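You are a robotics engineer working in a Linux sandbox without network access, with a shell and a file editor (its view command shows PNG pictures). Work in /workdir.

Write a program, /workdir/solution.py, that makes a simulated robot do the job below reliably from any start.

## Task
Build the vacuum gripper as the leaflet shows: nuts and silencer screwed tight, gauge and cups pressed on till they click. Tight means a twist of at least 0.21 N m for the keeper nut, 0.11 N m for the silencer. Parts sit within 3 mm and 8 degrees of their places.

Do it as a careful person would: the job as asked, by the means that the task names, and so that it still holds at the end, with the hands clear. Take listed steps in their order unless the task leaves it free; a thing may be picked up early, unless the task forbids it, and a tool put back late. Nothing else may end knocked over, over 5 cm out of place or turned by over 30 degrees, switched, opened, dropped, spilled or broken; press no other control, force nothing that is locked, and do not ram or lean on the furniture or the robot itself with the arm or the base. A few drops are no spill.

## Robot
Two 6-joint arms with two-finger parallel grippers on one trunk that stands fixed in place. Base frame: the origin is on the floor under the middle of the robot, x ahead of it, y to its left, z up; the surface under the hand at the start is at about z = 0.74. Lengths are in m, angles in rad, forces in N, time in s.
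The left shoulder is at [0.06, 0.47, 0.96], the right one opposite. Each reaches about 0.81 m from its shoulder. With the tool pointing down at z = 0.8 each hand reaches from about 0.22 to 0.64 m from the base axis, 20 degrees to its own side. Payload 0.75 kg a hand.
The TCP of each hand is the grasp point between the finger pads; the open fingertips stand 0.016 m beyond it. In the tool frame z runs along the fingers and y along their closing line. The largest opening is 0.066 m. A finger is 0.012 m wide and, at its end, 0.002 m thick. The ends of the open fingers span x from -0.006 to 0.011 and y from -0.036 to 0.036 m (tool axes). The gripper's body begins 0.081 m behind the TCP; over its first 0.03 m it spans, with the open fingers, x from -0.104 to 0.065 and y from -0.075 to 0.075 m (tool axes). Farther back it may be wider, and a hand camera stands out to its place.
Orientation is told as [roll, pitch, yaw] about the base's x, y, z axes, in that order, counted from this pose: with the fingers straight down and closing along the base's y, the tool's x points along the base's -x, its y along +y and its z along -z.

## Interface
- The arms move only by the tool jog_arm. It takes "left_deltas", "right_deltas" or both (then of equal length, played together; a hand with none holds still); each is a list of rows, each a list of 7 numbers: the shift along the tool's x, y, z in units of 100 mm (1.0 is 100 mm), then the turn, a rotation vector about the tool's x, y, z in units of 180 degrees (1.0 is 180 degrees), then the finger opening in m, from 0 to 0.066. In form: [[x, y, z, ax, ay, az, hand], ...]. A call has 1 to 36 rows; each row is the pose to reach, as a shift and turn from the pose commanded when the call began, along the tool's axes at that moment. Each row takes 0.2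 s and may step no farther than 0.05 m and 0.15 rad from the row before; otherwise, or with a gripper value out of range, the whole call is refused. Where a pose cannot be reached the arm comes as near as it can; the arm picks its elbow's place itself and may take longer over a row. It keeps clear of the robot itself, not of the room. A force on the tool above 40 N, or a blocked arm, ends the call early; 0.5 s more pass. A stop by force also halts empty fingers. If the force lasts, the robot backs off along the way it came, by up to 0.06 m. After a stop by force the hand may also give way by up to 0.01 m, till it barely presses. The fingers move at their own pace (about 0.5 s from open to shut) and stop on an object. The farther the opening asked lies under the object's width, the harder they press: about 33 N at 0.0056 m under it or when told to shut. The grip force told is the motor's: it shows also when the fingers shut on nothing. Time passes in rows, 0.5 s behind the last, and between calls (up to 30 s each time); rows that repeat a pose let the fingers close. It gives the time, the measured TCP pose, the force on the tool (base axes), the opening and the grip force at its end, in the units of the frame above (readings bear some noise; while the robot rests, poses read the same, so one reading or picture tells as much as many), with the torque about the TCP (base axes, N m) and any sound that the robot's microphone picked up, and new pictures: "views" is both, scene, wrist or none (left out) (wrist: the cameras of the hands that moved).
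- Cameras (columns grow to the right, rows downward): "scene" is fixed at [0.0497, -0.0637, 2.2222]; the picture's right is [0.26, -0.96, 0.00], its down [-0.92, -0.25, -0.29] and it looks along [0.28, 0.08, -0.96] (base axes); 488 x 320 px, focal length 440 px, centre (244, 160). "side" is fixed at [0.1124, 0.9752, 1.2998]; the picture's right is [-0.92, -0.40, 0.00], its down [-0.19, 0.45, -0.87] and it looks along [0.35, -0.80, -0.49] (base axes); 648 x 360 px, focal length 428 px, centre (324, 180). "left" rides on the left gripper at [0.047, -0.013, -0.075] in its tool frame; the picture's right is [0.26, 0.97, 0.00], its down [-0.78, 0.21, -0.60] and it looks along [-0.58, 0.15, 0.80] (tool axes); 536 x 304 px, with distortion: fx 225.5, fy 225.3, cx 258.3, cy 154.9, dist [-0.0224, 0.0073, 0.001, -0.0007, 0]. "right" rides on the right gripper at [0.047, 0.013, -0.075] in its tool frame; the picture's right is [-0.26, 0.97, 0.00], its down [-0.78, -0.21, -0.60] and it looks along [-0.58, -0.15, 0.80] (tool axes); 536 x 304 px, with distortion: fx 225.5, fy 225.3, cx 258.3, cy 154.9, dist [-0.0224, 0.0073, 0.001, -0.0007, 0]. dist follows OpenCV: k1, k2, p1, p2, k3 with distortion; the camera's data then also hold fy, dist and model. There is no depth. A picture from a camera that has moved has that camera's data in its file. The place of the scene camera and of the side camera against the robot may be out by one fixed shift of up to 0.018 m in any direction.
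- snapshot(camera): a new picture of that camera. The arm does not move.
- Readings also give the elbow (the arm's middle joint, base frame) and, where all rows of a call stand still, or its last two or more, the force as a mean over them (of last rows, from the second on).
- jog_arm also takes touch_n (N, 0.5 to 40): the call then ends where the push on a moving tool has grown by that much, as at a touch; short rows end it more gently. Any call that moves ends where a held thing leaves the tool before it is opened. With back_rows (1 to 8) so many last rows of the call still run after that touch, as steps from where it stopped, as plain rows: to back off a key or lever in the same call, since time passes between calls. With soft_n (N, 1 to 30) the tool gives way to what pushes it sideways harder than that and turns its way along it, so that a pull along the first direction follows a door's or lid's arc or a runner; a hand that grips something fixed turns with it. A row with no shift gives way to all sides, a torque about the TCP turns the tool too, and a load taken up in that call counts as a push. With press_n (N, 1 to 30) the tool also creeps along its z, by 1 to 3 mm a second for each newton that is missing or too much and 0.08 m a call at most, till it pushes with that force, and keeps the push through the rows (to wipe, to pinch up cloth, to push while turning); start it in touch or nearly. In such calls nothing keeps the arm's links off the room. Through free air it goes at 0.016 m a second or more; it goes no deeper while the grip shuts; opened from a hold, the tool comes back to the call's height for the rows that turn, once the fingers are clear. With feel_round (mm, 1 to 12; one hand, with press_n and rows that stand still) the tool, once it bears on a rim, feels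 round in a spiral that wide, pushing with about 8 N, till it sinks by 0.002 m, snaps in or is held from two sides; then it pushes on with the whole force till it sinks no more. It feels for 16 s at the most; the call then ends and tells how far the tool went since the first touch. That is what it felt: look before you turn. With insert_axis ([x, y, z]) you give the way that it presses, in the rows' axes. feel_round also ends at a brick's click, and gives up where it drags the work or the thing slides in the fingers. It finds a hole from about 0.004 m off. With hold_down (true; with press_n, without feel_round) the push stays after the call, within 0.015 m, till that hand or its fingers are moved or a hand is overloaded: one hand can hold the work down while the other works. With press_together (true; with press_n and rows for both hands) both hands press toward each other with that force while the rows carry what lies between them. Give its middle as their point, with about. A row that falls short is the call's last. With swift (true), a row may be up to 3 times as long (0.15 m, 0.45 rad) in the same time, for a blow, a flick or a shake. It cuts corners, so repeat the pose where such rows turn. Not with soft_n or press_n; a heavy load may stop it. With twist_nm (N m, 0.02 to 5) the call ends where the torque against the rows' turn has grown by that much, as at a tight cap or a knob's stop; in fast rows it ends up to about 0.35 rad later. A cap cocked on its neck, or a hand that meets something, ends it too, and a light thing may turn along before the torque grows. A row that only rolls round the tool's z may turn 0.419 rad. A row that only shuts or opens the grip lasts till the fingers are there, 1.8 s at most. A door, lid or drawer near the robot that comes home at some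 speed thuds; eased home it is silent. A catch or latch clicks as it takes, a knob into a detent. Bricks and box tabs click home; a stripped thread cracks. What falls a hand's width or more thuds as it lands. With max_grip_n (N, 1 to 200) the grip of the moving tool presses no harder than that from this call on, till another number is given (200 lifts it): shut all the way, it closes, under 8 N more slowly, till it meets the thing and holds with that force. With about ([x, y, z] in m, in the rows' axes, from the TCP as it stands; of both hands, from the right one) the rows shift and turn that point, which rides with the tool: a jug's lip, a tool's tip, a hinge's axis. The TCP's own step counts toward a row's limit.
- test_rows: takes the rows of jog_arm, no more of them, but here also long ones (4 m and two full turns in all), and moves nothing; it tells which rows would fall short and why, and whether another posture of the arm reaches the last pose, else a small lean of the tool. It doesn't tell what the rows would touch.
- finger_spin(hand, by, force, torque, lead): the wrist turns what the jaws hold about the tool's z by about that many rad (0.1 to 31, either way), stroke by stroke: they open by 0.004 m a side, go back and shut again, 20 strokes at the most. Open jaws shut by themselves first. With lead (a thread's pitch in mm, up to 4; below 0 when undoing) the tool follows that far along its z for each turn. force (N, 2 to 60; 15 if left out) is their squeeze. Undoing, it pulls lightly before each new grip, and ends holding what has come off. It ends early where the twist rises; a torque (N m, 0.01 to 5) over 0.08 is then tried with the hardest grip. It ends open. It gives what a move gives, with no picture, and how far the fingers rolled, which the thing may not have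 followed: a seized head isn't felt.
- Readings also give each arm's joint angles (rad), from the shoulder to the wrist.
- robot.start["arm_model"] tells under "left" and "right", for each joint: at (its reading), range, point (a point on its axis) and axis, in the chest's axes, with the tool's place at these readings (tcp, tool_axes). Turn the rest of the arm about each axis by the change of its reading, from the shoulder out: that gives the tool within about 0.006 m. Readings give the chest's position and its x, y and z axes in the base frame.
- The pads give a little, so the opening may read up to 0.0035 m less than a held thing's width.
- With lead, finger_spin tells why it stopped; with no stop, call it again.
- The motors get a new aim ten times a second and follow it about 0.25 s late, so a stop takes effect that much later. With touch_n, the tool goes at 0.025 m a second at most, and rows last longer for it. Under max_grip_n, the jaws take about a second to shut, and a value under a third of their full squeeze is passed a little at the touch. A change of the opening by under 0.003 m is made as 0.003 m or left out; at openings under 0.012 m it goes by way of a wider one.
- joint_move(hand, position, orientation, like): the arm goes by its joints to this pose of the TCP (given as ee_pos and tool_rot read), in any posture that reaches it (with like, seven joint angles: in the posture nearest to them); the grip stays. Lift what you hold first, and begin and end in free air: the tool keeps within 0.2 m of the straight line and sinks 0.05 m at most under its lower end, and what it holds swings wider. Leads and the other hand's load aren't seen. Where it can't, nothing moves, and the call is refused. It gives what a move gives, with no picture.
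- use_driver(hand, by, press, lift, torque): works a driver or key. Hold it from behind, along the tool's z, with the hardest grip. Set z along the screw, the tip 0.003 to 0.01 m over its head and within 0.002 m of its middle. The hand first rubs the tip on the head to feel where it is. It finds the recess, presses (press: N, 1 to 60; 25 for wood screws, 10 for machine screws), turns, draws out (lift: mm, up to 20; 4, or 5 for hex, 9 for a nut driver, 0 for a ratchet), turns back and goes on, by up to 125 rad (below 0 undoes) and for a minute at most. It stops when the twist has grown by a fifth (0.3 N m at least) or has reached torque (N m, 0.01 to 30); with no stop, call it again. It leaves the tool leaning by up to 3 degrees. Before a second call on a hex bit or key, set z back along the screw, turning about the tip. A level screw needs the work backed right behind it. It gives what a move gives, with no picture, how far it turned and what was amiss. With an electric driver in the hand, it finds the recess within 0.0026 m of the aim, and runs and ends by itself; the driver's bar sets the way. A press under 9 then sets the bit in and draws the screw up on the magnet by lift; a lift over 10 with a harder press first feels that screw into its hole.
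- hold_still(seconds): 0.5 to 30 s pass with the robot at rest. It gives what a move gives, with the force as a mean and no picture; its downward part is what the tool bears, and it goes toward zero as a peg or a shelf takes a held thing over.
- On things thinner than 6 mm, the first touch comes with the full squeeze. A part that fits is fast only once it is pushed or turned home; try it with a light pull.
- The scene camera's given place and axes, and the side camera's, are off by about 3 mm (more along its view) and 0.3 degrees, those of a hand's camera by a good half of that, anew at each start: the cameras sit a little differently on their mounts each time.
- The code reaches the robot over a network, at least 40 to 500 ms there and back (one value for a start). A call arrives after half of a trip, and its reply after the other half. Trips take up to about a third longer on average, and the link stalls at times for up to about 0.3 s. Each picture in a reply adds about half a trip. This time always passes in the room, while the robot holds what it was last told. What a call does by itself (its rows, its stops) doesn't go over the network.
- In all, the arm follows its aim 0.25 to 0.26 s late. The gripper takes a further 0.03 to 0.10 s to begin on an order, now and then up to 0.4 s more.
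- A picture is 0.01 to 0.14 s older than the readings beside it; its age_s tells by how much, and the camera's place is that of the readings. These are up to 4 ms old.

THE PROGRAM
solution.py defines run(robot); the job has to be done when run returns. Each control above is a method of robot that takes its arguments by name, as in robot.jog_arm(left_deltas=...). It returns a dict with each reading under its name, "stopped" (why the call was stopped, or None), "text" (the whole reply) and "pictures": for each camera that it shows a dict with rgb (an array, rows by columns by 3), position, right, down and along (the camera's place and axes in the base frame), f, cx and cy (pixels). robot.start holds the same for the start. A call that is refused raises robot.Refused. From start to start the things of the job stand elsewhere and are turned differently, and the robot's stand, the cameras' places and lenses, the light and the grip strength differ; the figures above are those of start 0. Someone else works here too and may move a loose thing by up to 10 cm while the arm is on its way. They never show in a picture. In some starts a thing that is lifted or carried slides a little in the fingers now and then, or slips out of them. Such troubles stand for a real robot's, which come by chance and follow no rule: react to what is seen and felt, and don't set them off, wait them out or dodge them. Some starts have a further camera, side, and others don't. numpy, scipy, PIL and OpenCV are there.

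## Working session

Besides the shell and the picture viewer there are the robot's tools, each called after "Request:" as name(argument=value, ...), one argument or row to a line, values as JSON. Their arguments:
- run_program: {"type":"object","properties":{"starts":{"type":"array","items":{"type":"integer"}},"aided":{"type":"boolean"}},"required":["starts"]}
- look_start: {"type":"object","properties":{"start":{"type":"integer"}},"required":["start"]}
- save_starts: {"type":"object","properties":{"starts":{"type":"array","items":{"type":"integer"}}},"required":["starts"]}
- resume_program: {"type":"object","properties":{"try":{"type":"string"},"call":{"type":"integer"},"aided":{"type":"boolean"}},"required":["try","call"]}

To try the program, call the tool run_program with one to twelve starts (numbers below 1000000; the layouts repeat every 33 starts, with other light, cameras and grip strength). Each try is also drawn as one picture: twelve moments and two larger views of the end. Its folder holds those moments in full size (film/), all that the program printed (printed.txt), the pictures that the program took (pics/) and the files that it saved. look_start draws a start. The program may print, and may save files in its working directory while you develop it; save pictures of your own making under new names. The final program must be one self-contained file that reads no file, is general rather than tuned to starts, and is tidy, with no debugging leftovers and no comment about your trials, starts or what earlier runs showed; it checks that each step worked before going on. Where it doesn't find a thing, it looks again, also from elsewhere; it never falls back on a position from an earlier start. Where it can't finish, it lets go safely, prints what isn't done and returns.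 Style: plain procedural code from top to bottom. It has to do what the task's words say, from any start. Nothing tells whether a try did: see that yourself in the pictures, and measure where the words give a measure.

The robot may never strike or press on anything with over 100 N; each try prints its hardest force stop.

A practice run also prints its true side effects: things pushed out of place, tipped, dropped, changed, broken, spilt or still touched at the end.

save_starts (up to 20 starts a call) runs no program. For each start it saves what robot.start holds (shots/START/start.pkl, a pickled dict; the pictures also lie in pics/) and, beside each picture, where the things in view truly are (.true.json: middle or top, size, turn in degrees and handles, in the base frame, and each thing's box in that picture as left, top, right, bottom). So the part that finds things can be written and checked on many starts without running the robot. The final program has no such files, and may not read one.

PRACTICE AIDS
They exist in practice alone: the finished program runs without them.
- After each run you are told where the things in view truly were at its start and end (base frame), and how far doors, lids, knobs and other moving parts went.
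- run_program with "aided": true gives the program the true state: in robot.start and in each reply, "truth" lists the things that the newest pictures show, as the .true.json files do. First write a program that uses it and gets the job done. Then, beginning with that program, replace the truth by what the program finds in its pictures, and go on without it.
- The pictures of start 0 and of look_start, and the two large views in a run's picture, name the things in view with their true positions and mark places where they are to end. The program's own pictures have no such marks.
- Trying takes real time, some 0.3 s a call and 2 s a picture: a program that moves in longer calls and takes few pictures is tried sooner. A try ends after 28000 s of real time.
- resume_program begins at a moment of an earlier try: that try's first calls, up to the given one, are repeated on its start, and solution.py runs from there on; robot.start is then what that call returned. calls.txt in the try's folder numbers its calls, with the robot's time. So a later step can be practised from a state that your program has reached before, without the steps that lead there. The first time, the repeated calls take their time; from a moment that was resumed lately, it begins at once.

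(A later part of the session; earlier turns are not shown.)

Request:
run_program(
  starts=[219,220,232,240,214,235,239,210,212,224,226,229],
  aided=true,
)

```text
start 219: the program ran to its end; ended at 1551 s after 939 calls; force stops 0; side effects: none; picture: runs/028_start219/film.png
truly, at the start (base frame, m): bronze filter middle [0.324, 0.406, 0.755], turned -5.0 degrees; cup stem middle [0.399, 0.523, 0.765], turned 166.0 degrees; bronze filter middle [0.347, 0.347, 0.755], turned 147.0 degrees; cup stem middle [0.266, 0.197, 0.765], turned 65.0 degrees; bronze filter middle [0.554, 0.072, 0.755], turned 109.0 degrees; cup stem middle [0.574, 0.491, 0.765], turned 107.0 degrees; bronze filter middle [0.389, 0.472, 0.755], turned -137.0 degrees; cup stem middle [0.453, 0.319, 0.765], turned -37.0 degrees; keeper bar middle [0.355, -0.288, 0.745], turned -93.0 degrees; keeper bar middle [0.267, -0.176, 0.745], turned -80.0 degrees; ejector cartridge middle [0.406, 0.579, 0.756], turned -159.0 degrees; bellows cup middle [0.501, -0.249, 0.758], turned 158.0 degrees; bellows cup middle [0.545, -0.034, 0.758], turned 27.0 degrees; bellows cup middle [0.447, -0.326, 0.758], turned 77.0 degrees; bellows cup middle [0.621, -0.237, 0.758], turned -145.0 degrees; keeper nut middle [0.491, -0.39, 0.75], turned 120.0 degrees
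truly, at the end (base frame, m): bronze filter middle [0.475, -0.021, 0.787], turned 78.0 degrees; cup stem middle [0.475, 0.119, 0.811], turned 128.0 degrees; bronze filter middle [0.475, 0.12, 0.787], turned 130.0 degrees; cup stem middle [0.474, -0.02, 0.811], turned -162.0 degrees; bronze filter middle [0.394, -0.02, 0.787], turned 69.0 degrees; bronze filter middle [0.395, 0.12, 0.787], turned 102.0 degrees; cup stem middle [0.395, 0.12, 0.811], turned -62.0 degrees; keeper bar middle [0.475, 0.05, 0.795], turned 90.0 degrees; keeper bar middle [0.395, 0.05, 0.795], turned 90.0 degrees; bellows cup middle [0.394, -0.02, 0.844], turned 174.0 degrees; bellows cup middle [0.474, -0.02, 0.844], turned 42.0 degrees; bellows cup middle [0.475, 0.119, 0.844], turned -9.0 degrees; bellows cup middle [0.395, 0.12, 0.844], turned -148.0 degrees; keeper nut middle [0.395, 0.05, 0.81], turned -157.0 degrees; keeper nut middle [0.475, 0.05, 0.81], turned -126.0 degrees; silencer middle [0.435, -0.068, 0.805], turned 3.0 degrees
Trying again: the stem slipped.
Trying again: the stem is not as it was seen.
Trying again: no stem is found that can be taken.
Trying again: no stem is found that can be taken.
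Trying again: no stem is found that can be taken.
The vacuum gripper is built.
built 19 sim 1551 real 3967 calls 940

start 220: the program ran to its end; ended at 663 s after 467 calls; force stops 0; side effects: none; picture: runs/028_start220/film.png
truly, at the start (base frame, m): bronze filter middle [0.471, 0.329, 0.755], turned 159.0 degrees; cup stem middle [0.407, 0.188, 0.765], turned 46.0 degrees; bronze filter middle [0.628, 0.188, 0.755], turned 108.0 degrees; cup stem middle [0.558, 0.055, 0.765], turned 22.0 degrees; bronze filter middle [0.568, 0.134, 0.755], turned -105.0 degrees; cup stem middle [0.308, -0.062, 0.765], turned -149.0 degrees; bronze filter middle [0.452, 0.285, 0.755], turned -40.0 degrees; cup stem middle [0.584, 0.234, 0.765], turned -4.0 degrees; keeper bar middle [0.34, -0.452, 0.745], turned 60.0 degrees; keeper bar middle [0.298, -0.281, 0.745], turned 34.0 degrees; ejector cartridge middle [0.317, 0.14, 0.756], turned 147.0 degrees; bellows cup middle [0.575, -0.064, 0.758], turned -24.0 degrees; bellows cup middle [0.58, -0.187, 0.758], turned -1.0 degrees; bellows cup middle [0.663, -0.509, 0.758], turned 57.0 degrees; bellows cup middle [0.455, -0.333, 0.758], turned -59.0 degrees; keeper nut middle [0.459, -0.548, 0.75], turned 106.0 degrees
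truly, at the end (base frame, m): bronze filter middle [0.395, 0.02, 0.787], turned 103.0 degrees; cup stem middle [0.407, 0.188, 0.765], turned 46.0 degrees; bronze filter middle [0.395, -0.12, 0.787], turned 93.0 degrees; cup stem middle [0.395, 0.02, 0.811], turned 28.0 degrees; bronze filter middle [0.475, 0.02, 0.787], turned -128.0 degrees; cup stem middle [0.475, -0.12, 0.811], turned -137.0 degrees; bronze filter middle [0.475, -0.12, 0.787], turned 179.0 degrees; cup stem middle [0.475, 0.02, 0.811], turned -27.0 degrees; keeper bar middle [0.34, -0.452, 0.745], turned 60.0 degrees; keeper bar middle [0.298, -0.281, 0.745], turned 34.0 degrees; ejector cartridge middle [0.435, -0.168, 0.788], turned 18.0 degrees; bellows cup middle [0.542, -0.299, 0.758], turned -133.0 degrees; bellows cup middle [0.58, -0.187, 0.758], turned -1.0 degrees; bellows cup middle [0.663, -0.509, 0.758], turned 57.0 degrees; bellows cup middle [0.455, -0.333, 0.758], turned -59.0 degrees; keeper nut middle [0.459, -0.548, 0.75], turned 106.0 degrees
Trying again: no stem is found that can be taken.
Trying again: no stem is found that can be taken.
Trying again: no stem is found that can be taken.
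Trying again: no stem is found that can be taken.
Trying again: no stem is found that can be taken.
Not fitted: stem, bar, bar, nut, nut, gauge, silencer, cup, cup, cup, cup.
built 8 sim 659 real 1143 calls 468

start 232: the program ran to its end; ended at 1731 s after 956 calls; force stops 1, the hardest at 40 N; side effects: none; picture: runs/028_start232/film.png
truly, at the start (base frame, m): bronze filter middle [0.319, 0.22, 0.755], turned 148.0 degrees; cup stem middle [0.354, 0.341, 0.765], turned -22.0 degrees; bronze filter middle [0.678, 0.617, 0.755], turned 139.0 degrees; cup stem middle [0.441, 0.469, 0.765], turned -8.0 degrees; bronze filter middle [0.499, 0.524, 0.755], turned -117.0 degrees; cup stem middle [0.733, 0.423, 0.765], turned -91.0 degrees; bronze filter middle [0.27, 0.338, 0.755], turned -120.0 degrees; cup stem middle [0.621, 0.241, 0.765], turned 7.0 degrees; keeper bar middle [0.511, -0.138, 0.745], turned -121.0 degrees; keeper bar middle [0.352, -0.061, 0.745], turned 104.0 degrees; ejector cartridge middle [0.377, 0.527, 0.756], turned -149.0 degrees; bellows cup middle [0.722, -0.254, 0.758], turned 141.0 degrees; bellows cup middle [0.625, -0.294, 0.758], turned 120.0 degrees; bellows cup middle [0.631, -0.153, 0.758], turned -135.0 degrees; bellows cup middle [0.308, 0.122, 0.758], turned -23.0 degrees; keeper nut middle [0.606, -0.022, 0.75], turned -14.0 degrees
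truly, at the end (base frame, m): bronze filter middle [0.445, 0.221, 0.787], turned 148.0 degrees; cup stem middle [0.525, 0.22, 0.811], turned -26.0 degrees; bronze filter middle [0.524, 0.081, 0.787], turned 85.0 degrees; cup stem middle [0.445, 0.22, 0.811], turned -41.0 degrees; bronze filter middle [0.525, 0.22, 0.787], turned -152.0 degrees; cup stem middle [0.445, 0.08, 0.811], turned 178.0 degrees; bronze filter middle [0.445, 0.08, 0.787], turned -132.0 degrees; cup stem middle [0.524, 0.081, 0.811], turned 30.0 degrees; keeper bar middle [0.445, 0.15, 0.795], turned -90.0 degrees; keeper bar middle [0.524, 0.15, 0.795], turned 90.0 degrees; ejector cartridge middle [0.485, 0.032, 0.788], turned 124.0 degrees; bellows cup middle [0.445, 0.08, 0.844], turned 168.0 degrees; bellows cup middle [0.445, 0.22, 0.844], turned -167.0 degrees; bellows cup middle [0.524, 0.081, 0.844], turned -74.0 degrees; bellows cup middle [0.525, 0.22, 0.844], turned 4.0 degrees; keeper nut middle [0.445, 0.15, 0.81], turned -175.0 degrees
The vacuum gripper is built.
built 19 sim 1731 real 4364 calls 957

start 240: the program ran to its end; ended at 1918 s after 1006 calls; force stops 0; side effects: none; picture: runs/028_start240/film.png
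truly, at the start (base frame, m): bronze filter middle [0.454, 0.433, 0.755], turned -91.0 degrees; cup stem middle [0.315, 0.277, 0.765], turned 130.0 degrees; bronze filter middle [0.418, 0.591, 0.755], turned 25.0 degrees; cup stem middle [0.32, 0.481, 0.765], turned -94.0 degrees; bronze filter middle [0.64, 0.288, 0.755], turned 156.0 degrees; cup stem middle [0.381, 0.282, 0.765], turned -117.0 degrees; bronze filter middle [0.622, 0.497, 0.755], turned 96.0 degrees; cup stem middle [0.634, 0.653, 0.765], turned 35.0 degrees; keeper bar middle [0.329, -0.12, 0.745], turned -51.0 degrees; keeper bar middle [0.438, -0.263, 0.745], turned -160.0 degrees; ejector cartridge middle [0.303, 0.348, 0.756], turned -13.0 degrees; bellows cup middle [0.345, 0.137, 0.758], turned -65.0 degrees; bellows cup middle [0.611, -0.325, 0.758], turned -72.0 degrees; bellows cup middle [0.539, -0.024, 0.758], turned -93.0 degrees; bellows cup middle [0.528, -0.113, 0.758], turned 140.0 degrees; keeper nut middle [0.648, -0.119, 0.75], turned -137.0 degrees
truly, at the end (base frame, m): bronze filter middle [0.525, 0.271, 0.787], turned -106.0 degrees; cup stem middle [0.525, 0.27, 0.811], turned 123.0 degrees; bronze filter middle [0.445, 0.271, 0.787], turned -20.0 degrees; cup stem middle [0.445, 0.271, 0.811], turned -130.0 degrees; bronze filter middle [0.445, 0.13, 0.787], turned 150.0 degrees; cup stem middle [0.445, 0.13, 0.811], turned -159.0 degrees; bronze filter middle [0.525, 0.13, 0.787], turned 60.0 degrees; cup stem middle [0.524, 0.13, 0.811], turned -19.0 degrees; keeper bar middle [0.525, 0.2, 0.795], turned -91.0 degrees; keeper bar middle [0.445, 0.2, 0.795], turned -89.0 degrees; ejector cartridge middle [0.485, 0.082, 0.788], turned -129.0 degrees; bellows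 cup middle [0.525, 0.27, 0.844], turned -57.0 degrees; bellows cup middle [0.445, 0.271, 0.844], turned 13.0 degrees; bellows cup middle [0.524, 0.13, 0.844], turned -92.0 degrees; bellows cup middle [0.445, 0.13, 0.844], turned -139.0 degrees; keeper nut middle [0.445, 0.201, 0.81], turned 99.0 degrees
Trying again: the bar slipped.
Trying again: the fingers did not close on the gauge.
The vacuum gripper is built.
built 19 sim 1918 real 4529 calls 1007

start 214: the program ran to its end; ended at 1851 s after 1031 calls; force stops 0; side effects: none; picture: runs/028_start214/film.png
truly, at the start (base frame, m): bronze filter middle [0.613, 0.261, 0.755], turned 101.0 degrees; cup stem middle [0.298, 0.379, 0.765], turned 60.0 degrees; bronze filter middle [0.499, 0.278, 0.755], turned 109.0 degrees; cup stem middle [0.417, 0.57, 0.765], turned -162.0 degrees; bronze filter middle [0.636, 0.295, 0.755], turned -33.0 degrees; cup stem middle [0.336, 0.175, 0.765], turned 6.0 degrees; bronze filter middle [0.438, 0.372, 0.755], turned -100.0 degrees; cup stem middle [0.373, 0.07, 0.765], turned 84.0 degrees; keeper bar middle [0.414, -0.24, 0.745], turned 82.0 degrees; keeper bar middle [0.319, -0.241, 0.745], turned -102.0 degrees; ejector cartridge middle [0.408, 0.315, 0.756], turned -152.0 degrees; bellows cup middle [0.732, -0.37, 0.758], turned 13.0 degrees; bellows cup middle [0.5, -0.259, 0.758], turned -109.0 degrees; bellows cup middle [0.325, -0.045, 0.758], turned -154.0 degrees; bellows cup middle [0.567, -0.17, 0.758], turned 91.0 degrees; keeper nut middle [0.569, -0.284, 0.75], turned 11.0 degrees
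truly, at the end (base frame, m): bronze filter middle [0.525, 0.029, 0.787], turned 31.0 degrees; cup stem middle [0.444, 0.03, 0.811], turned 141.0 degrees; cup stem middle [0.445, 0.169, 0.811], turned 143.0 degrees; bronze filter middle [0.445, 0.17, 0.787], turned -24.0 degrees; cup stem middle [0.525, 0.17, 0.811], turned 20.0 degrees; bronze filter middle [0.525, 0.17, 0.787], turned -119.0 degrees; cup stem middle [0.524, 0.029, 0.811], turned 41.0 degrees; keeper bar middle [0.524, 0.099, 0.795], turned 90.0 degrees; keeper bar middle [0.445, 0.099, 0.795], turned -90.0 degrees; ejector cartridge middle [0.485, -0.019, 0.788], turned -103.0 degrees; bellows cup middle [0.524, 0.029, 0.844], turned 54.0 degrees; bellows cup middle [0.445, 0.169, 0.844], turned -51.0 degrees; bellows cup middle [0.525, 0.17, 0.844], turned -123.0 degrees; bellows cup middle [0.444, 0.03, 0.844], turned 133.0 degrees; keeper nut middle [0.525, 0.1, 0.81], turned 101.0 degrees; keeper nut middle [0.445, 0.1, 0.81], turned 34.0 degrees
Trying again: the cartridge is not as it was seen.
The vacuum gripper is built.
built 19 sim 1851 real 4524 calls 1032

start 235: the program ran to its end; ended at 2047 s after 997 calls; force stops 1, the hardest at 40 N; side effects: none; picture: runs/028_start235/film.png
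truly, at the start (base frame, m): bronze filter middle [0.374, 0.07, 0.755], turned 49.0 degrees; cup stem middle [0.45, 0.368, 0.765], turned -172.0 degrees; bronze filter middle [0.486, 0.223, 0.755], turned -84.0 degrees; cup stem middle [0.51, 0.449, 0.765], turned -121.0 degrees; bronze filter middle [0.331, 0.186, 0.755], turned 26.0 degrees; cup stem middle [0.609, -0.005, 0.765], turned 114.0 degrees; bronze filter middle [0.282, 0.147, 0.755], turned 94.0 degrees; cup stem middle [0.293, 0.075, 0.765], turned -118.0 degrees; keeper bar middle [0.435, -0.431, 0.745], turned 116.0 degrees; keeper bar middle [0.339, -0.349, 0.745], turned 94.0 degrees; ejector cartridge middle [0.413, 0.233, 0.756], turned -60.0 degrees; bellows cup middle [0.494, -0.271, 0.758], turned 166.0 degrees; bellows cup middle [0.667, -0.378, 0.758], turned 129.0 degrees; bellows cup middle [0.603, -0.095, 0.758], turned 57.0 degrees; bellows cup middle [0.304, -0.101, 0.758], turned 1.0 degrees; keeper nut middle [0.587, -0.309, 0.75], turned 5.0 degrees
truly, at the end (base frame, m): bronze filter middle [0.525, -0.07, 0.787], turned 56.0 degrees; cup stem middle [0.445, 0.07, 0.811], turned 157.0 degrees; bronze filter middle [0.525, 0.07, 0.787], turned -116.0 degrees; cup stem middle [0.445, -0.07, 0.811], turned -64.0 degrees; bronze filter middle [0.445, 0.07, 0.787], turned 29.0 degrees; cup stem middle [0.525, -0.07, 0.811], turned -74.0 degrees; bronze filter middle [0.445, -0.07, 0.787], turned 33.0 degrees; cup stem middle [0.524, 0.07, 0.811], turned -58.0 degrees; keeper bar middle [0.524, -0.001, 0.795], turned 90.0 degrees; keeper bar middle [0.445, 0.0, 0.795], turned -90.0 degrees; ejector cartridge middle [0.485, -0.119, 0.788], turned 49.0 degrees; bellows cup middle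 [0.445, -0.07, 0.844], turned -172.0 degrees; bellows cup middle [0.525, -0.07, 0.844], turned 161.0 degrees; bellows cup middle [0.445, 0.07, 0.844], turned 137.0 degrees; bellows cup middle [0.524, 0.07, 0.844], turned 28.0 degrees; keeper nut middle [0.525, 0.0, 0.81], turned 31.0 degrees
Trying again: the bar has moved.
Trying again: the nut is not as it was seen.
Trying again: the fingers did not close on the gauge.
The vacuum gripper is built.
built 19 sim 2046 real 4970 calls 998

start 239: the program ran to its end; ended at 1631 s after 967 calls; force stops 0; side effects: none; picture: runs/028_start239/film.png
truly, at the start (base frame, m): bronze filter middle [0.619, 0.229, 0.755], turned -63.0 degrees; cup stem middle [0.278, 0.322, 0.765], turned 167.0 degrees; bronze filter middle [0.477, 0.378, 0.755], turned 154.0 degrees; cup stem middle [0.361, 0.223, 0.765], turned 49.0 degrees; bronze filter middle [0.281, 0.236, 0.755], turned -125.0 degrees; cup stem middle [0.481, 0.332, 0.765], turned 111.0 degrees; bronze filter middle [0.482, 0.492, 0.755], turned 170.0 degrees; cup stem middle [0.645, 0.527, 0.765], turned -3.0 degrees; keeper bar middle [0.451, -0.182, 0.745], turned 86.0 degrees; keeper bar middle [0.351, -0.228, 0.745], turned -82.0 degrees; ejector cartridge middle [0.623, 0.114, 0.756], turned 82.0 degrees; bellows cup middle [0.532, -0.241, 0.758], turned -150.0 degrees; bellows cup middle [0.599, -0.118, 0.758], turned 166.0 degrees; bellows cup middle [0.68, -0.209, 0.758], turned 168.0 degrees; bellows cup middle [0.322, -0.379, 0.758], turned 153.0 degrees; keeper nut middle [0.606, -0.338, 0.75], turned 36.0 degrees
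truly, at the end (base frame, m): bronze filter middle [0.525, 0.029, 0.787], turned -96.0 degrees; cup stem middle [0.445, 0.17, 0.811], turned 151.0 degrees; bronze filter middle [0.445, 0.03, 0.787], turned -172.0 degrees; cup stem middle [0.445, 0.03, 0.811], turned 159.0 degrees; bronze filter middle [0.445, 0.17, 0.787], turned -116.0 degrees; cup stem middle [0.525, 0.17, 0.811], turned 86.0 degrees; bronze filter middle [0.525, 0.169, 0.787], turned 135.0 degrees; cup stem middle [0.524, 0.03, 0.811], turned -62.0 degrees; keeper bar middle [0.524, 0.1, 0.795], turned 90.0 degrees; keeper bar middle [0.445, 0.1, 0.795], turned 90.0 degrees; ejector cartridge middle [0.485, -0.019, 0.788], turned 75.0 degrees; bellows cup middle [0.525, 0.17, 0.844], turned -86.0 degrees; bellows cup middle [0.445, 0.03, 0.844], turned 176.0 degrees; bellows cup middle [0.524, 0.03, 0.844], turned -167.0 degrees; bellows cup middle [0.445, 0.17, 0.844], turned -141.0 degrees; keeper nut middle [0.445, 0.1, 0.81], turned -28.0 degrees
Trying again: the stem slipped.
The vacuum gripper is built.
built 19 sim 1631 real 4157 calls 968

start 210: the program ran to its end; ended at 1665 s after 967 calls; force stops 0; side effects: none; picture: runs/028_start210/film.png
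truly, at the start (base frame, m): bronze filter middle [0.506, 0.286, 0.755], turned -66.0 degrees; cup stem middle [0.285, 0.245, 0.765], turned -120.0 degrees; cup stem middle [0.495, 0.019, 0.765], turned -77.0 degrees; bronze filter middle [0.524, 0.106, 0.755], turned -83.0 degrees; cup stem middle [0.197, 0.121, 0.765], turned 62.0 degrees; bronze filter middle [0.546, 0.498, 0.755], turned -67.0 degrees; cup stem middle [0.599, 0.266, 0.765], turned 73.0 degrees; keeper bar middle [0.367, -0.308, 0.745], turned 75.0 degrees; keeper bar middle [0.218, -0.239, 0.745], turned -99.0 degrees; ejector cartridge middle [0.194, 0.184, 0.756], turned -25.0 degrees; bellows cup middle [0.534, -0.395, 0.758], turned 112.0 degrees; bellows cup middle [0.451, -0.275, 0.758], turned -175.0 degrees; bellows cup middle [0.22, -0.032, 0.758], turned 87.0 degrees; bellows cup middle [0.446, -0.524, 0.758], turned -9.0 degrees; keeper nut middle [0.512, -0.098, 0.75], turned 174.0 degrees; keeper nut middle [0.53, -0.173, 0.75], turned 42.0 degrees
truly, at the end (base frame, m): cup stem middle [0.425, 0.07, 0.811], turned -105.0 degrees; cup stem middle [0.344, -0.07, 0.811], turned -79.0 degrees; cup stem middle [0.425, -0.07, 0.811], turned 97.0 degrees; keeper bar middle [0.425, 0.0, 0.795], turned -90.0 degrees; keeper bar middle [0.345, 0.0, 0.795], turned -90.0 degrees; bellows cup middle [0.425, 0.07, 0.844], turned -82.0 degrees; bellows cup middle [0.425, -0.07, 0.844], turned -153.0 degrees; bellows cup middle [0.344, -0.07, 0.844], turned -173.0 degrees; bellows cup middle [0.345, 0.07, 0.844], turned 111.0 degrees; keeper nut middle [0.345, 0.0, 0.81], turned -63.0 degrees; keeper nut middle [0.425, 0.0, 0.81], turned 71.0 degrees; silencer middle [0.385, -0.118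, 0.805], turned 146.0 degrees; vacuum gauge middle [0.385, 0.118, 0.804], turned -125.0 degrees; green sample cup middle [0.3, -0.94, 0.761], turned -90.0 degrees
Trying again: the cartridge is not as it was seen.
Trying again: the fingers did not close on the gauge.
The vacuum gripper is built.
built 19 sim 1665 real 4318 calls 968

start 212: the program ran to its end; ended at 1755 s after 1086 calls; force stops 0; side effects: none; picture: runs/028_start212/film.png
truly, at the start (base frame, m): bronze filter middle [0.518, 0.453, 0.755], turned -86.0 degrees; cup stem middle [0.672, 0.324, 0.765], turned -46.0 degrees; bronze filter middle [0.667, 0.48, 0.755], turned 38.0 degrees; cup stem middle [0.298, 0.191, 0.765], turned -38.0 degrees; bronze filter middle [0.609, 0.07, 0.755], turned -21.0 degrees; cup stem middle [0.375, 0.419, 0.765], turned -53.0 degrees; bronze filter middle [0.624, 0.11, 0.755], turned -97.0 degrees; cup stem middle [0.477, 0.217, 0.765], turned -15.0 degrees; keeper bar middle [0.572, -0.421, 0.745], turned -13.0 degrees; keeper bar middle [0.298, -0.293, 0.745], turned -96.0 degrees; ejector cartridge middle [0.438, 0.294, 0.756], turned 162.0 degrees; bellows cup middle [0.308, -0.043, 0.758], turned -32.0 degrees; bellows cup middle [0.414, -0.297, 0.758], turned -127.0 degrees; bellows cup middle [0.475, -0.207, 0.758], turned 149.0 degrees; bellows cup middle [0.549, -0.241, 0.758], turned 89.0 degrees; keeper nut middle [0.665, -0.282, 0.75], turned -131.0 degrees
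truly, at the end (base frame, m): bronze filter middle [0.525, -0.07, 0.787], turned -4.0 degrees; cup stem middle [0.524, 0.07, 0.811], turned -73.0 degrees; bronze filter middle [0.524, 0.07, 0.787], turned -3.0 degrees; cup stem middle [0.524, -0.07, 0.811], turned -47.0 degrees; bronze filter middle [0.444, -0.071, 0.787], turned -31.0 degrees; cup stem middle [0.444, -0.07, 0.811], turned 24.0 degrees; bronze filter middle [0.445, 0.07, 0.787], turned -40.0 degrees; cup stem middle [0.444, 0.07, 0.811], turned 0.0 degrees; keeper bar middle [0.525, 0.0, 0.795], turned 90.0 degrees; keeper bar middle [0.444, 0.0, 0.795], turned 90.0 degrees; ejector cartridge middle [0.484, -0.118, 0.788], turned -87.0 degrees; bellows cup middle [0.524, 0.07, 0.844], turned 11.0 degrees; bellows cup middle [0.444, 0.07, 0.844], turned 133.0 degrees; bellows cup middle [0.444, -0.07, 0.844], turned 113.0 degrees; bellows cup middle [0.524, -0.07, 0.844], turned 125.0 degrees; keeper nut middle [0.525, 0.0, 0.81], turned -156.0 degrees
Trying again: the fingers did not close on the gauge.
Trying again: the gauge slipped.
Trying again: the gauge is not as it was seen.
The vacuum gripper is built.
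built 19 sim 1755 real 4640 calls 1087

start 224: the program ran to its end; ended at 1670 s after 973 calls; force stops 0; side effects: none; picture: runs/028_start224/film.png
truly, at the start (base frame, m): bronze filter middle [0.695, 0.292, 0.755], turned -170.0 degrees; cup stem middle [0.414, 0.448, 0.765], turned -75.0 degrees; bronze filter middle [0.511, 0.282, 0.755], turned 46.0 degrees; cup stem middle [0.286, 0.128, 0.765], turned -59.0 degrees; bronze filter middle [0.513, 0.368, 0.755], turned -117.0 degrees; cup stem middle [0.428, 0.374, 0.765], turned 168.0 degrees; bronze filter middle [0.552, 0.552, 0.755], turned 100.0 degrees; cup stem middle [0.615, 0.129, 0.765], turned 121.0 degrees; keeper bar middle [0.413, -0.235, 0.745], turned -94.0 degrees; keeper bar middle [0.324, -0.261, 0.745], turned -85.0 degrees; ejector cartridge middle [0.359, 0.223, 0.756], turned 163.0 degrees; bellows cup middle [0.599, -0.243, 0.758], turned -63.0 degrees; bellows cup middle [0.723, -0.42, 0.758], turned -166.0 degrees; bellows cup middle [0.333, -0.008, 0.758], turned 2.0 degrees; bellows cup middle [0.602, -0.111, 0.758], turned 175.0 degrees; keeper nut middle [0.717, -0.245, 0.75], turned 155.0 degrees
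truly, at the end (base frame, m): bronze filter middle [0.445, -0.02, 0.787], turned -127.0 degrees; cup stem middle [0.444, 0.12, 0.811], turned -113.0 degrees; bronze filter middle [0.524, -0.02, 0.787], turned 132.0 degrees; cup stem middle [0.524, 0.12, 0.811], turned 0.0 degrees; bronze filter middle [0.445, 0.119, 0.787], turned -146.0 degrees; cup stem middle [0.524, -0.02, 0.811], turned 6.0 degrees; bronze filter middle [0.525, 0.119, 0.787], turned 55.0 degrees; cup stem middle [0.444, -0.02, 0.811], turned 140.0 degrees; keeper bar middle [0.444, 0.05, 0.795], turned 90.0 degrees; keeper bar middle [0.525, 0.05, 0.795], turned -90.0 degrees; ejector cartridge middle [0.485, -0.069, 0.788], turned 40.0 degrees; bellows cup middle [0.444, 0.12, 0.844], turned -89.0 degrees; bellows cup middle [0.524, -0.02, 0.844], turned -126.0 degrees; bellows cup middle [0.524, 0.12, 0.844], turned 25.0 degrees; bellows cup middle [0.444, -0.02, 0.844], turned -148.0 degrees; keeper nut middle [0.445, 0.05, 0.81], turned 160.0 degrees
The vacuum gripper is built.
built 19 sim 1670 real 4411 calls 974

start 226: the program ran to its end; ended at 1630 s after 1003 calls; force stops 0; side effects: none; picture: runs/028_start226/film.png
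truly, at the start (base frame, m): bronze filter middle [0.463, 0.495, 0.755], turned 80.0 degrees; cup stem middle [0.454, 0.356, 0.765], turned -49.0 degrees; bronze filter middle [0.648, 0.286, 0.755], turned -129.0 degrees; cup stem middle [0.313, 0.17, 0.765], turned 83.0 degrees; bronze filter middle [0.606, 0.161, 0.755], turned 28.0 degrees; cup stem middle [0.648, 0.371, 0.765], turned 63.0 degrees; bronze filter middle [0.329, 0.077, 0.755], turned -131.0 degrees; cup stem middle [0.5, 0.274, 0.765], turned -128.0 degrees; keeper bar middle [0.414, -0.303, 0.745], turned -77.0 degrees; keeper bar middle [0.303, -0.147, 0.745], turned -109.0 degrees; ejector cartridge middle [0.514, 0.348, 0.756], turned -49.0 degrees; bellows cup middle [0.642, -0.39, 0.758], turned -146.0 degrees; bellows cup middle [0.531, -0.276, 0.758], turned -156.0 degrees; bellows cup middle [0.537, -0.18, 0.758], turned -41.0 degrees; bellows cup middle [0.595, -0.077, 0.758], turned 126.0 degrees; keeper nut middle [0.495, -0.38, 0.75], turned -18.0 degrees
truly, at the end (base frame, m): bronze filter middle [0.445, 0.12, 0.787], turned 33.0 degrees; cup stem middle [0.445, 0.12, 0.811], turned -76.0 degrees; bronze filter middle [0.525, -0.02, 0.787], turned 171.0 degrees; cup stem middle [0.525, -0.02, 0.811], turned 68.0 degrees; bronze filter middle [0.445, -0.02, 0.787], turned -15.0 degrees; cup stem middle [0.445, -0.019, 0.811], turned 23.0 degrees; bronze filter middle [0.525, 0.12, 0.787], turned -113.0 degrees; cup stem middle [0.525, 0.121, 0.811], turned -140.0 degrees; keeper bar middle [0.445, 0.051, 0.795], turned 90.0 degrees; keeper bar middle [0.525, 0.05, 0.795], turned -90.0 degrees; ejector cartridge middle [0.485, -0.068, 0.788], turned 46.0 degrees; bellows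 cup middle [0.525, -0.02, 0.844], turned -79.0 degrees; bellows cup middle [0.445, 0.12, 0.844], turned 138.0 degrees; bellows cup middle [0.445, -0.019, 0.844], turned -33.0 degrees; bellows cup middle [0.525, 0.121, 0.844], turned -55.0 degrees; keeper nut middle [0.524, 0.05, 0.81], turned 57.0 degrees
Trying again: the stem is not as it was seen.
The vacuum gripper is built.
built 19 sim 1630 real 4204 calls 1004

start 229: the program ran to its end; ended at 577 s after 391 calls; force stops 0; side effects: none; picture: runs/028_start229/film.png
truly, at the start (base frame, m): bronze filter middle [0.345, 0.361, 0.755], turned 117.0 degrees; cup stem middle [0.246, 0.355, 0.765], turned 174.0 degrees; bronze filter middle [0.457, 0.249, 0.755], turned -144.0 degrees; cup stem middle [0.553, 0.007, 0.765], turned 167.0 degrees; bronze filter middle [0.619, 0.393, 0.755], turned -86.0 degrees; cup stem middle [0.362, 0.415, 0.765], turned -164.0 degrees; bronze filter middle [0.381, 0.338, 0.755], turned 15.0 degrees; cup stem middle [0.337, 0.49, 0.765], turned -11.0 degrees; keeper bar middle [0.45, -0.43, 0.745], turned 95.0 degrees; keeper bar middle [0.249, -0.282, 0.745], turned -80.0 degrees; ejector cartridge middle [0.289, 0.059, 0.756], turned 80.0 degrees; bellows cup middle [0.594, -0.293, 0.758], turned -127.0 degrees; bellows cup middle [0.491, -0.273, 0.758], turned 169.0 degrees; bellows cup middle [0.339, -0.227, 0.758], turned -87.0 degrees; bellows cup middle [0.261, -0.044, 0.758], turned -90.0 degrees; keeper nut middle [0.604, -0.377, 0.75], turned -166.0 degrees
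truly, at the end (base frame, m): bronze filter middle [0.395, -0.021, 0.787], turned -4.0 degrees; cup stem middle [0.246, 0.355, 0.765], turned 174.0 degrees; cup stem middle [0.395, 0.119, 0.811], turned 135.0 degrees; bronze filter middle [0.476, -0.021, 0.787], turned -102.0 degrees; cup stem middle [0.475, 0.12, 0.811], turned 155.0 degrees; bronze filter middle [0.475, 0.12, 0.787], turned -4.0 degrees; cup stem middle [0.476, -0.02, 0.811], turned 56.0 degrees; keeper bar middle [0.45, -0.43, 0.745], turned 95.0 degrees; keeper bar middle [0.249, -0.282, 0.745], turned -80.0 degrees; ejector cartridge middle [0.436, -0.068, 0.788], turned 50.0 degrees; bellows cup middle [0.594, -0.293, 0.758], turned -127.0 degrees; bellows cup middle [0.491, -0.273, 0.758], turned 169.0 degrees; bellows cup middle [0.339, -0.227, 0.758], turned -87.0 degrees; bellows cup middle [0.261, -0.044, 0.758], turned -90.0 degrees; keeper nut middle [0.604, -0.377, 0.75], turned -166.0 degrees; keeper nut middle [0.33, -0.441, 0.75], turned -152.0 degrees
Trying again: no stem is found that can be taken.
Trying again: no stem is found that can be taken.
Trying again: no stem is found that can be taken.
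Trying again: no stem is found that can be taken.
Trying again: no stem is found that can be taken.
Not fitted: stem, bar, bar, nut, nut, gauge, silencer, cup, cup, cup, cup.
built 8 sim 572 real 1028 calls 392
```

```bash
cd /workdir && for s in 220 229; do echo == $s; grep -nE "scene stem|GONE|BUILT stem|PLAN stem|TROUBLE|part stem" runs/028_start$s/notes.txt | tail -32 | cut -c1-150; done
```

```text
== 220
408: 477/892 #380   part stem m0.60 n100 s2 c0.93 up1.00
410: 480/896 #382   part stem m0.62 n121 s1 c0.94 up1.00
412: 482/899 #384   part stem m0.65 n138 s1 c0.92 up1.00
414: 483/901 #386   part stem m0.64 n137 s1 c0.92 up1.00
435: 506/949 #410   part stem m0.77 n145 s0 c0.91 up1.00
437: 506/949 #410 BUILT stem [40 -70]
438: 506/950 #410 PLAN stem [-40 70] left True 1.18 lean 25 from [555 56 740] to [393 21 786]
439: 521/961 #413   part stem m0.64 n107 s1 c0.74 up1.00
441: 523/964 #415   part stem m0.70 n152 s0 c0.70 up1.00
443: 525/967 #417   part stem m0.76 n175 s1 c0.52 up1.00
464: 550/1025 #441   part stem m0.86 n182 s0 c0.73 up1.00
466: 550/1025 #441 BUILT stem [-40 70]
467: 556/1033 #443   part stem m0.34 n32 s3 c0.56 up-0.50
468: 574/1054 #446   part stem m0.30 n36 s2 c0.71 up-0.50
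469: 591/1069 #449   part stem m0.37 n45 s2 c0.68 up-0.50
470: 591/1069 #449 GONE stem [182 38 756]
471: 591/1069 #449 TROUBLE no stem is found that can be taken
481: 600/1080 #452 scene stem 0.85 [184 -156 769] -0.5
482: 611/1089 #455   part stem m0.28 n41 s9 c0.61 up-0.50
483: 629/1104 #459   part stem m0.34 n38 s2 c0.71 up-0.50
484: 647/1119 #463   part stem m0.30 n27 s1 c0.75 up-0.50
485: 647/1119 #463 GONE stem [181 -135 756]
486: 647/1119 #463 TROUBLE no stem is found that can be taken
496: 659/1132 #466 scene stem 0.83 [184 575 769] -0.5
497: 659/1132 #466 GONE stem [181 554 756]
498: 659/1132 #466 TROUBLE no stem is found that can be taken
508: 659/1138 #467 scene stem 0.79 [184 -562 769] -0.5
509: 659/1138 #467 GONE stem [181 -584 756]
510: 659/1138 #467 TROUBLE no stem is found that can be taken
520: 659/1143 #468 scene stem 0.81 [186 368 769] -0.5
521: 659/1143 #468 GONE stem [182 346 756]
522: 659/1143 #468 TROUBLE no stem is found that can be taken
== 229
353: 416/778 #318   part stem m0.86 n202 s1 c-0.14 up1.00
368: 440/832 #336   part stem m0.83 n177 s0 c0.72 up1.00
370: 440/832 #336 BUILT stem [40 -70]
371: 440/838 #336 PLAN stem [-40 70] left True 3.65 lean 25 from [551 8 740] to [395 120 787]
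372: 447/848 #338   part stem m0.78 n130 s2 c0.62 up1.00
374: 450/852 #340   part stem m0.75 n166 s2 c0.57 up1.00
376: 452/856 #342   part stem m0.82 n188 s0 c0.46 up1.00
378: 454/859 #344   part stem m0.78 n180 s0 c0.46 up1.00
380: 456/862 #346   part stem m0.81 n187 s0 c0.50 up1.00
382: 458/865 #348   part stem m0.82 n190 s0 c0.49 up1.00
400: 480/914 #369   part stem m0.88 n167 s1 c0.38 up1.00
402: 480/914 #369 BUILT stem [-40 70]
403: 496/927 #372   part stem m0.22 n33 s2 c0.60 up-0.50
404: 500/932 #374   part stem m0.32 n38 s2 c0.68 up-0.50
405: 517/947 #377   part stem m0.37 n44 s0 c0.82 up-0.50
406: 517/947 #377 GONE stem [181 -79 756]
407: 517/947 #377 TROUBLE no stem is found that can be taken
418: 529/960 #380 scene stem 0.85 [184 -109 769] -0.5
419: 539/973 #382   part stem m0.31 n41 s1 c0.70 up-0.50
420: 545/983 #384   part stem m0.35 n40 s2 c0.70 up-0.50
421: 562/1000 #387   part stem m0.39 n46 s1 c0.82 up-0.50
422: 562/1000 #387 GONE stem [181 -87 756]
423: 562/1000 #387 TROUBLE no stem is found that can be taken
434: 572/1011 #390 scene stem 0.82 [191 -501 769] -0.5
435: 572/1011 #390 GONE stem [181 -482 756]
436: 572/1011 #390 TROUBLE no stem is found that can be taken
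447: 572/1016 #391 scene stem 0.81 [183 -254 755] -0.1
448: 572/1016 #391 GONE stem [179 -229 752]
449: 572/1016 #391 TROUBLE no stem is found that can be taken
460: 572/1021 #392 scene stem 0.82 [182 -380 755] -0.1
461: 572/1028 #392 GONE stem [178 -356 752]
462: 572/1028 #392 TROUBLE no stem is found that can be taken
```

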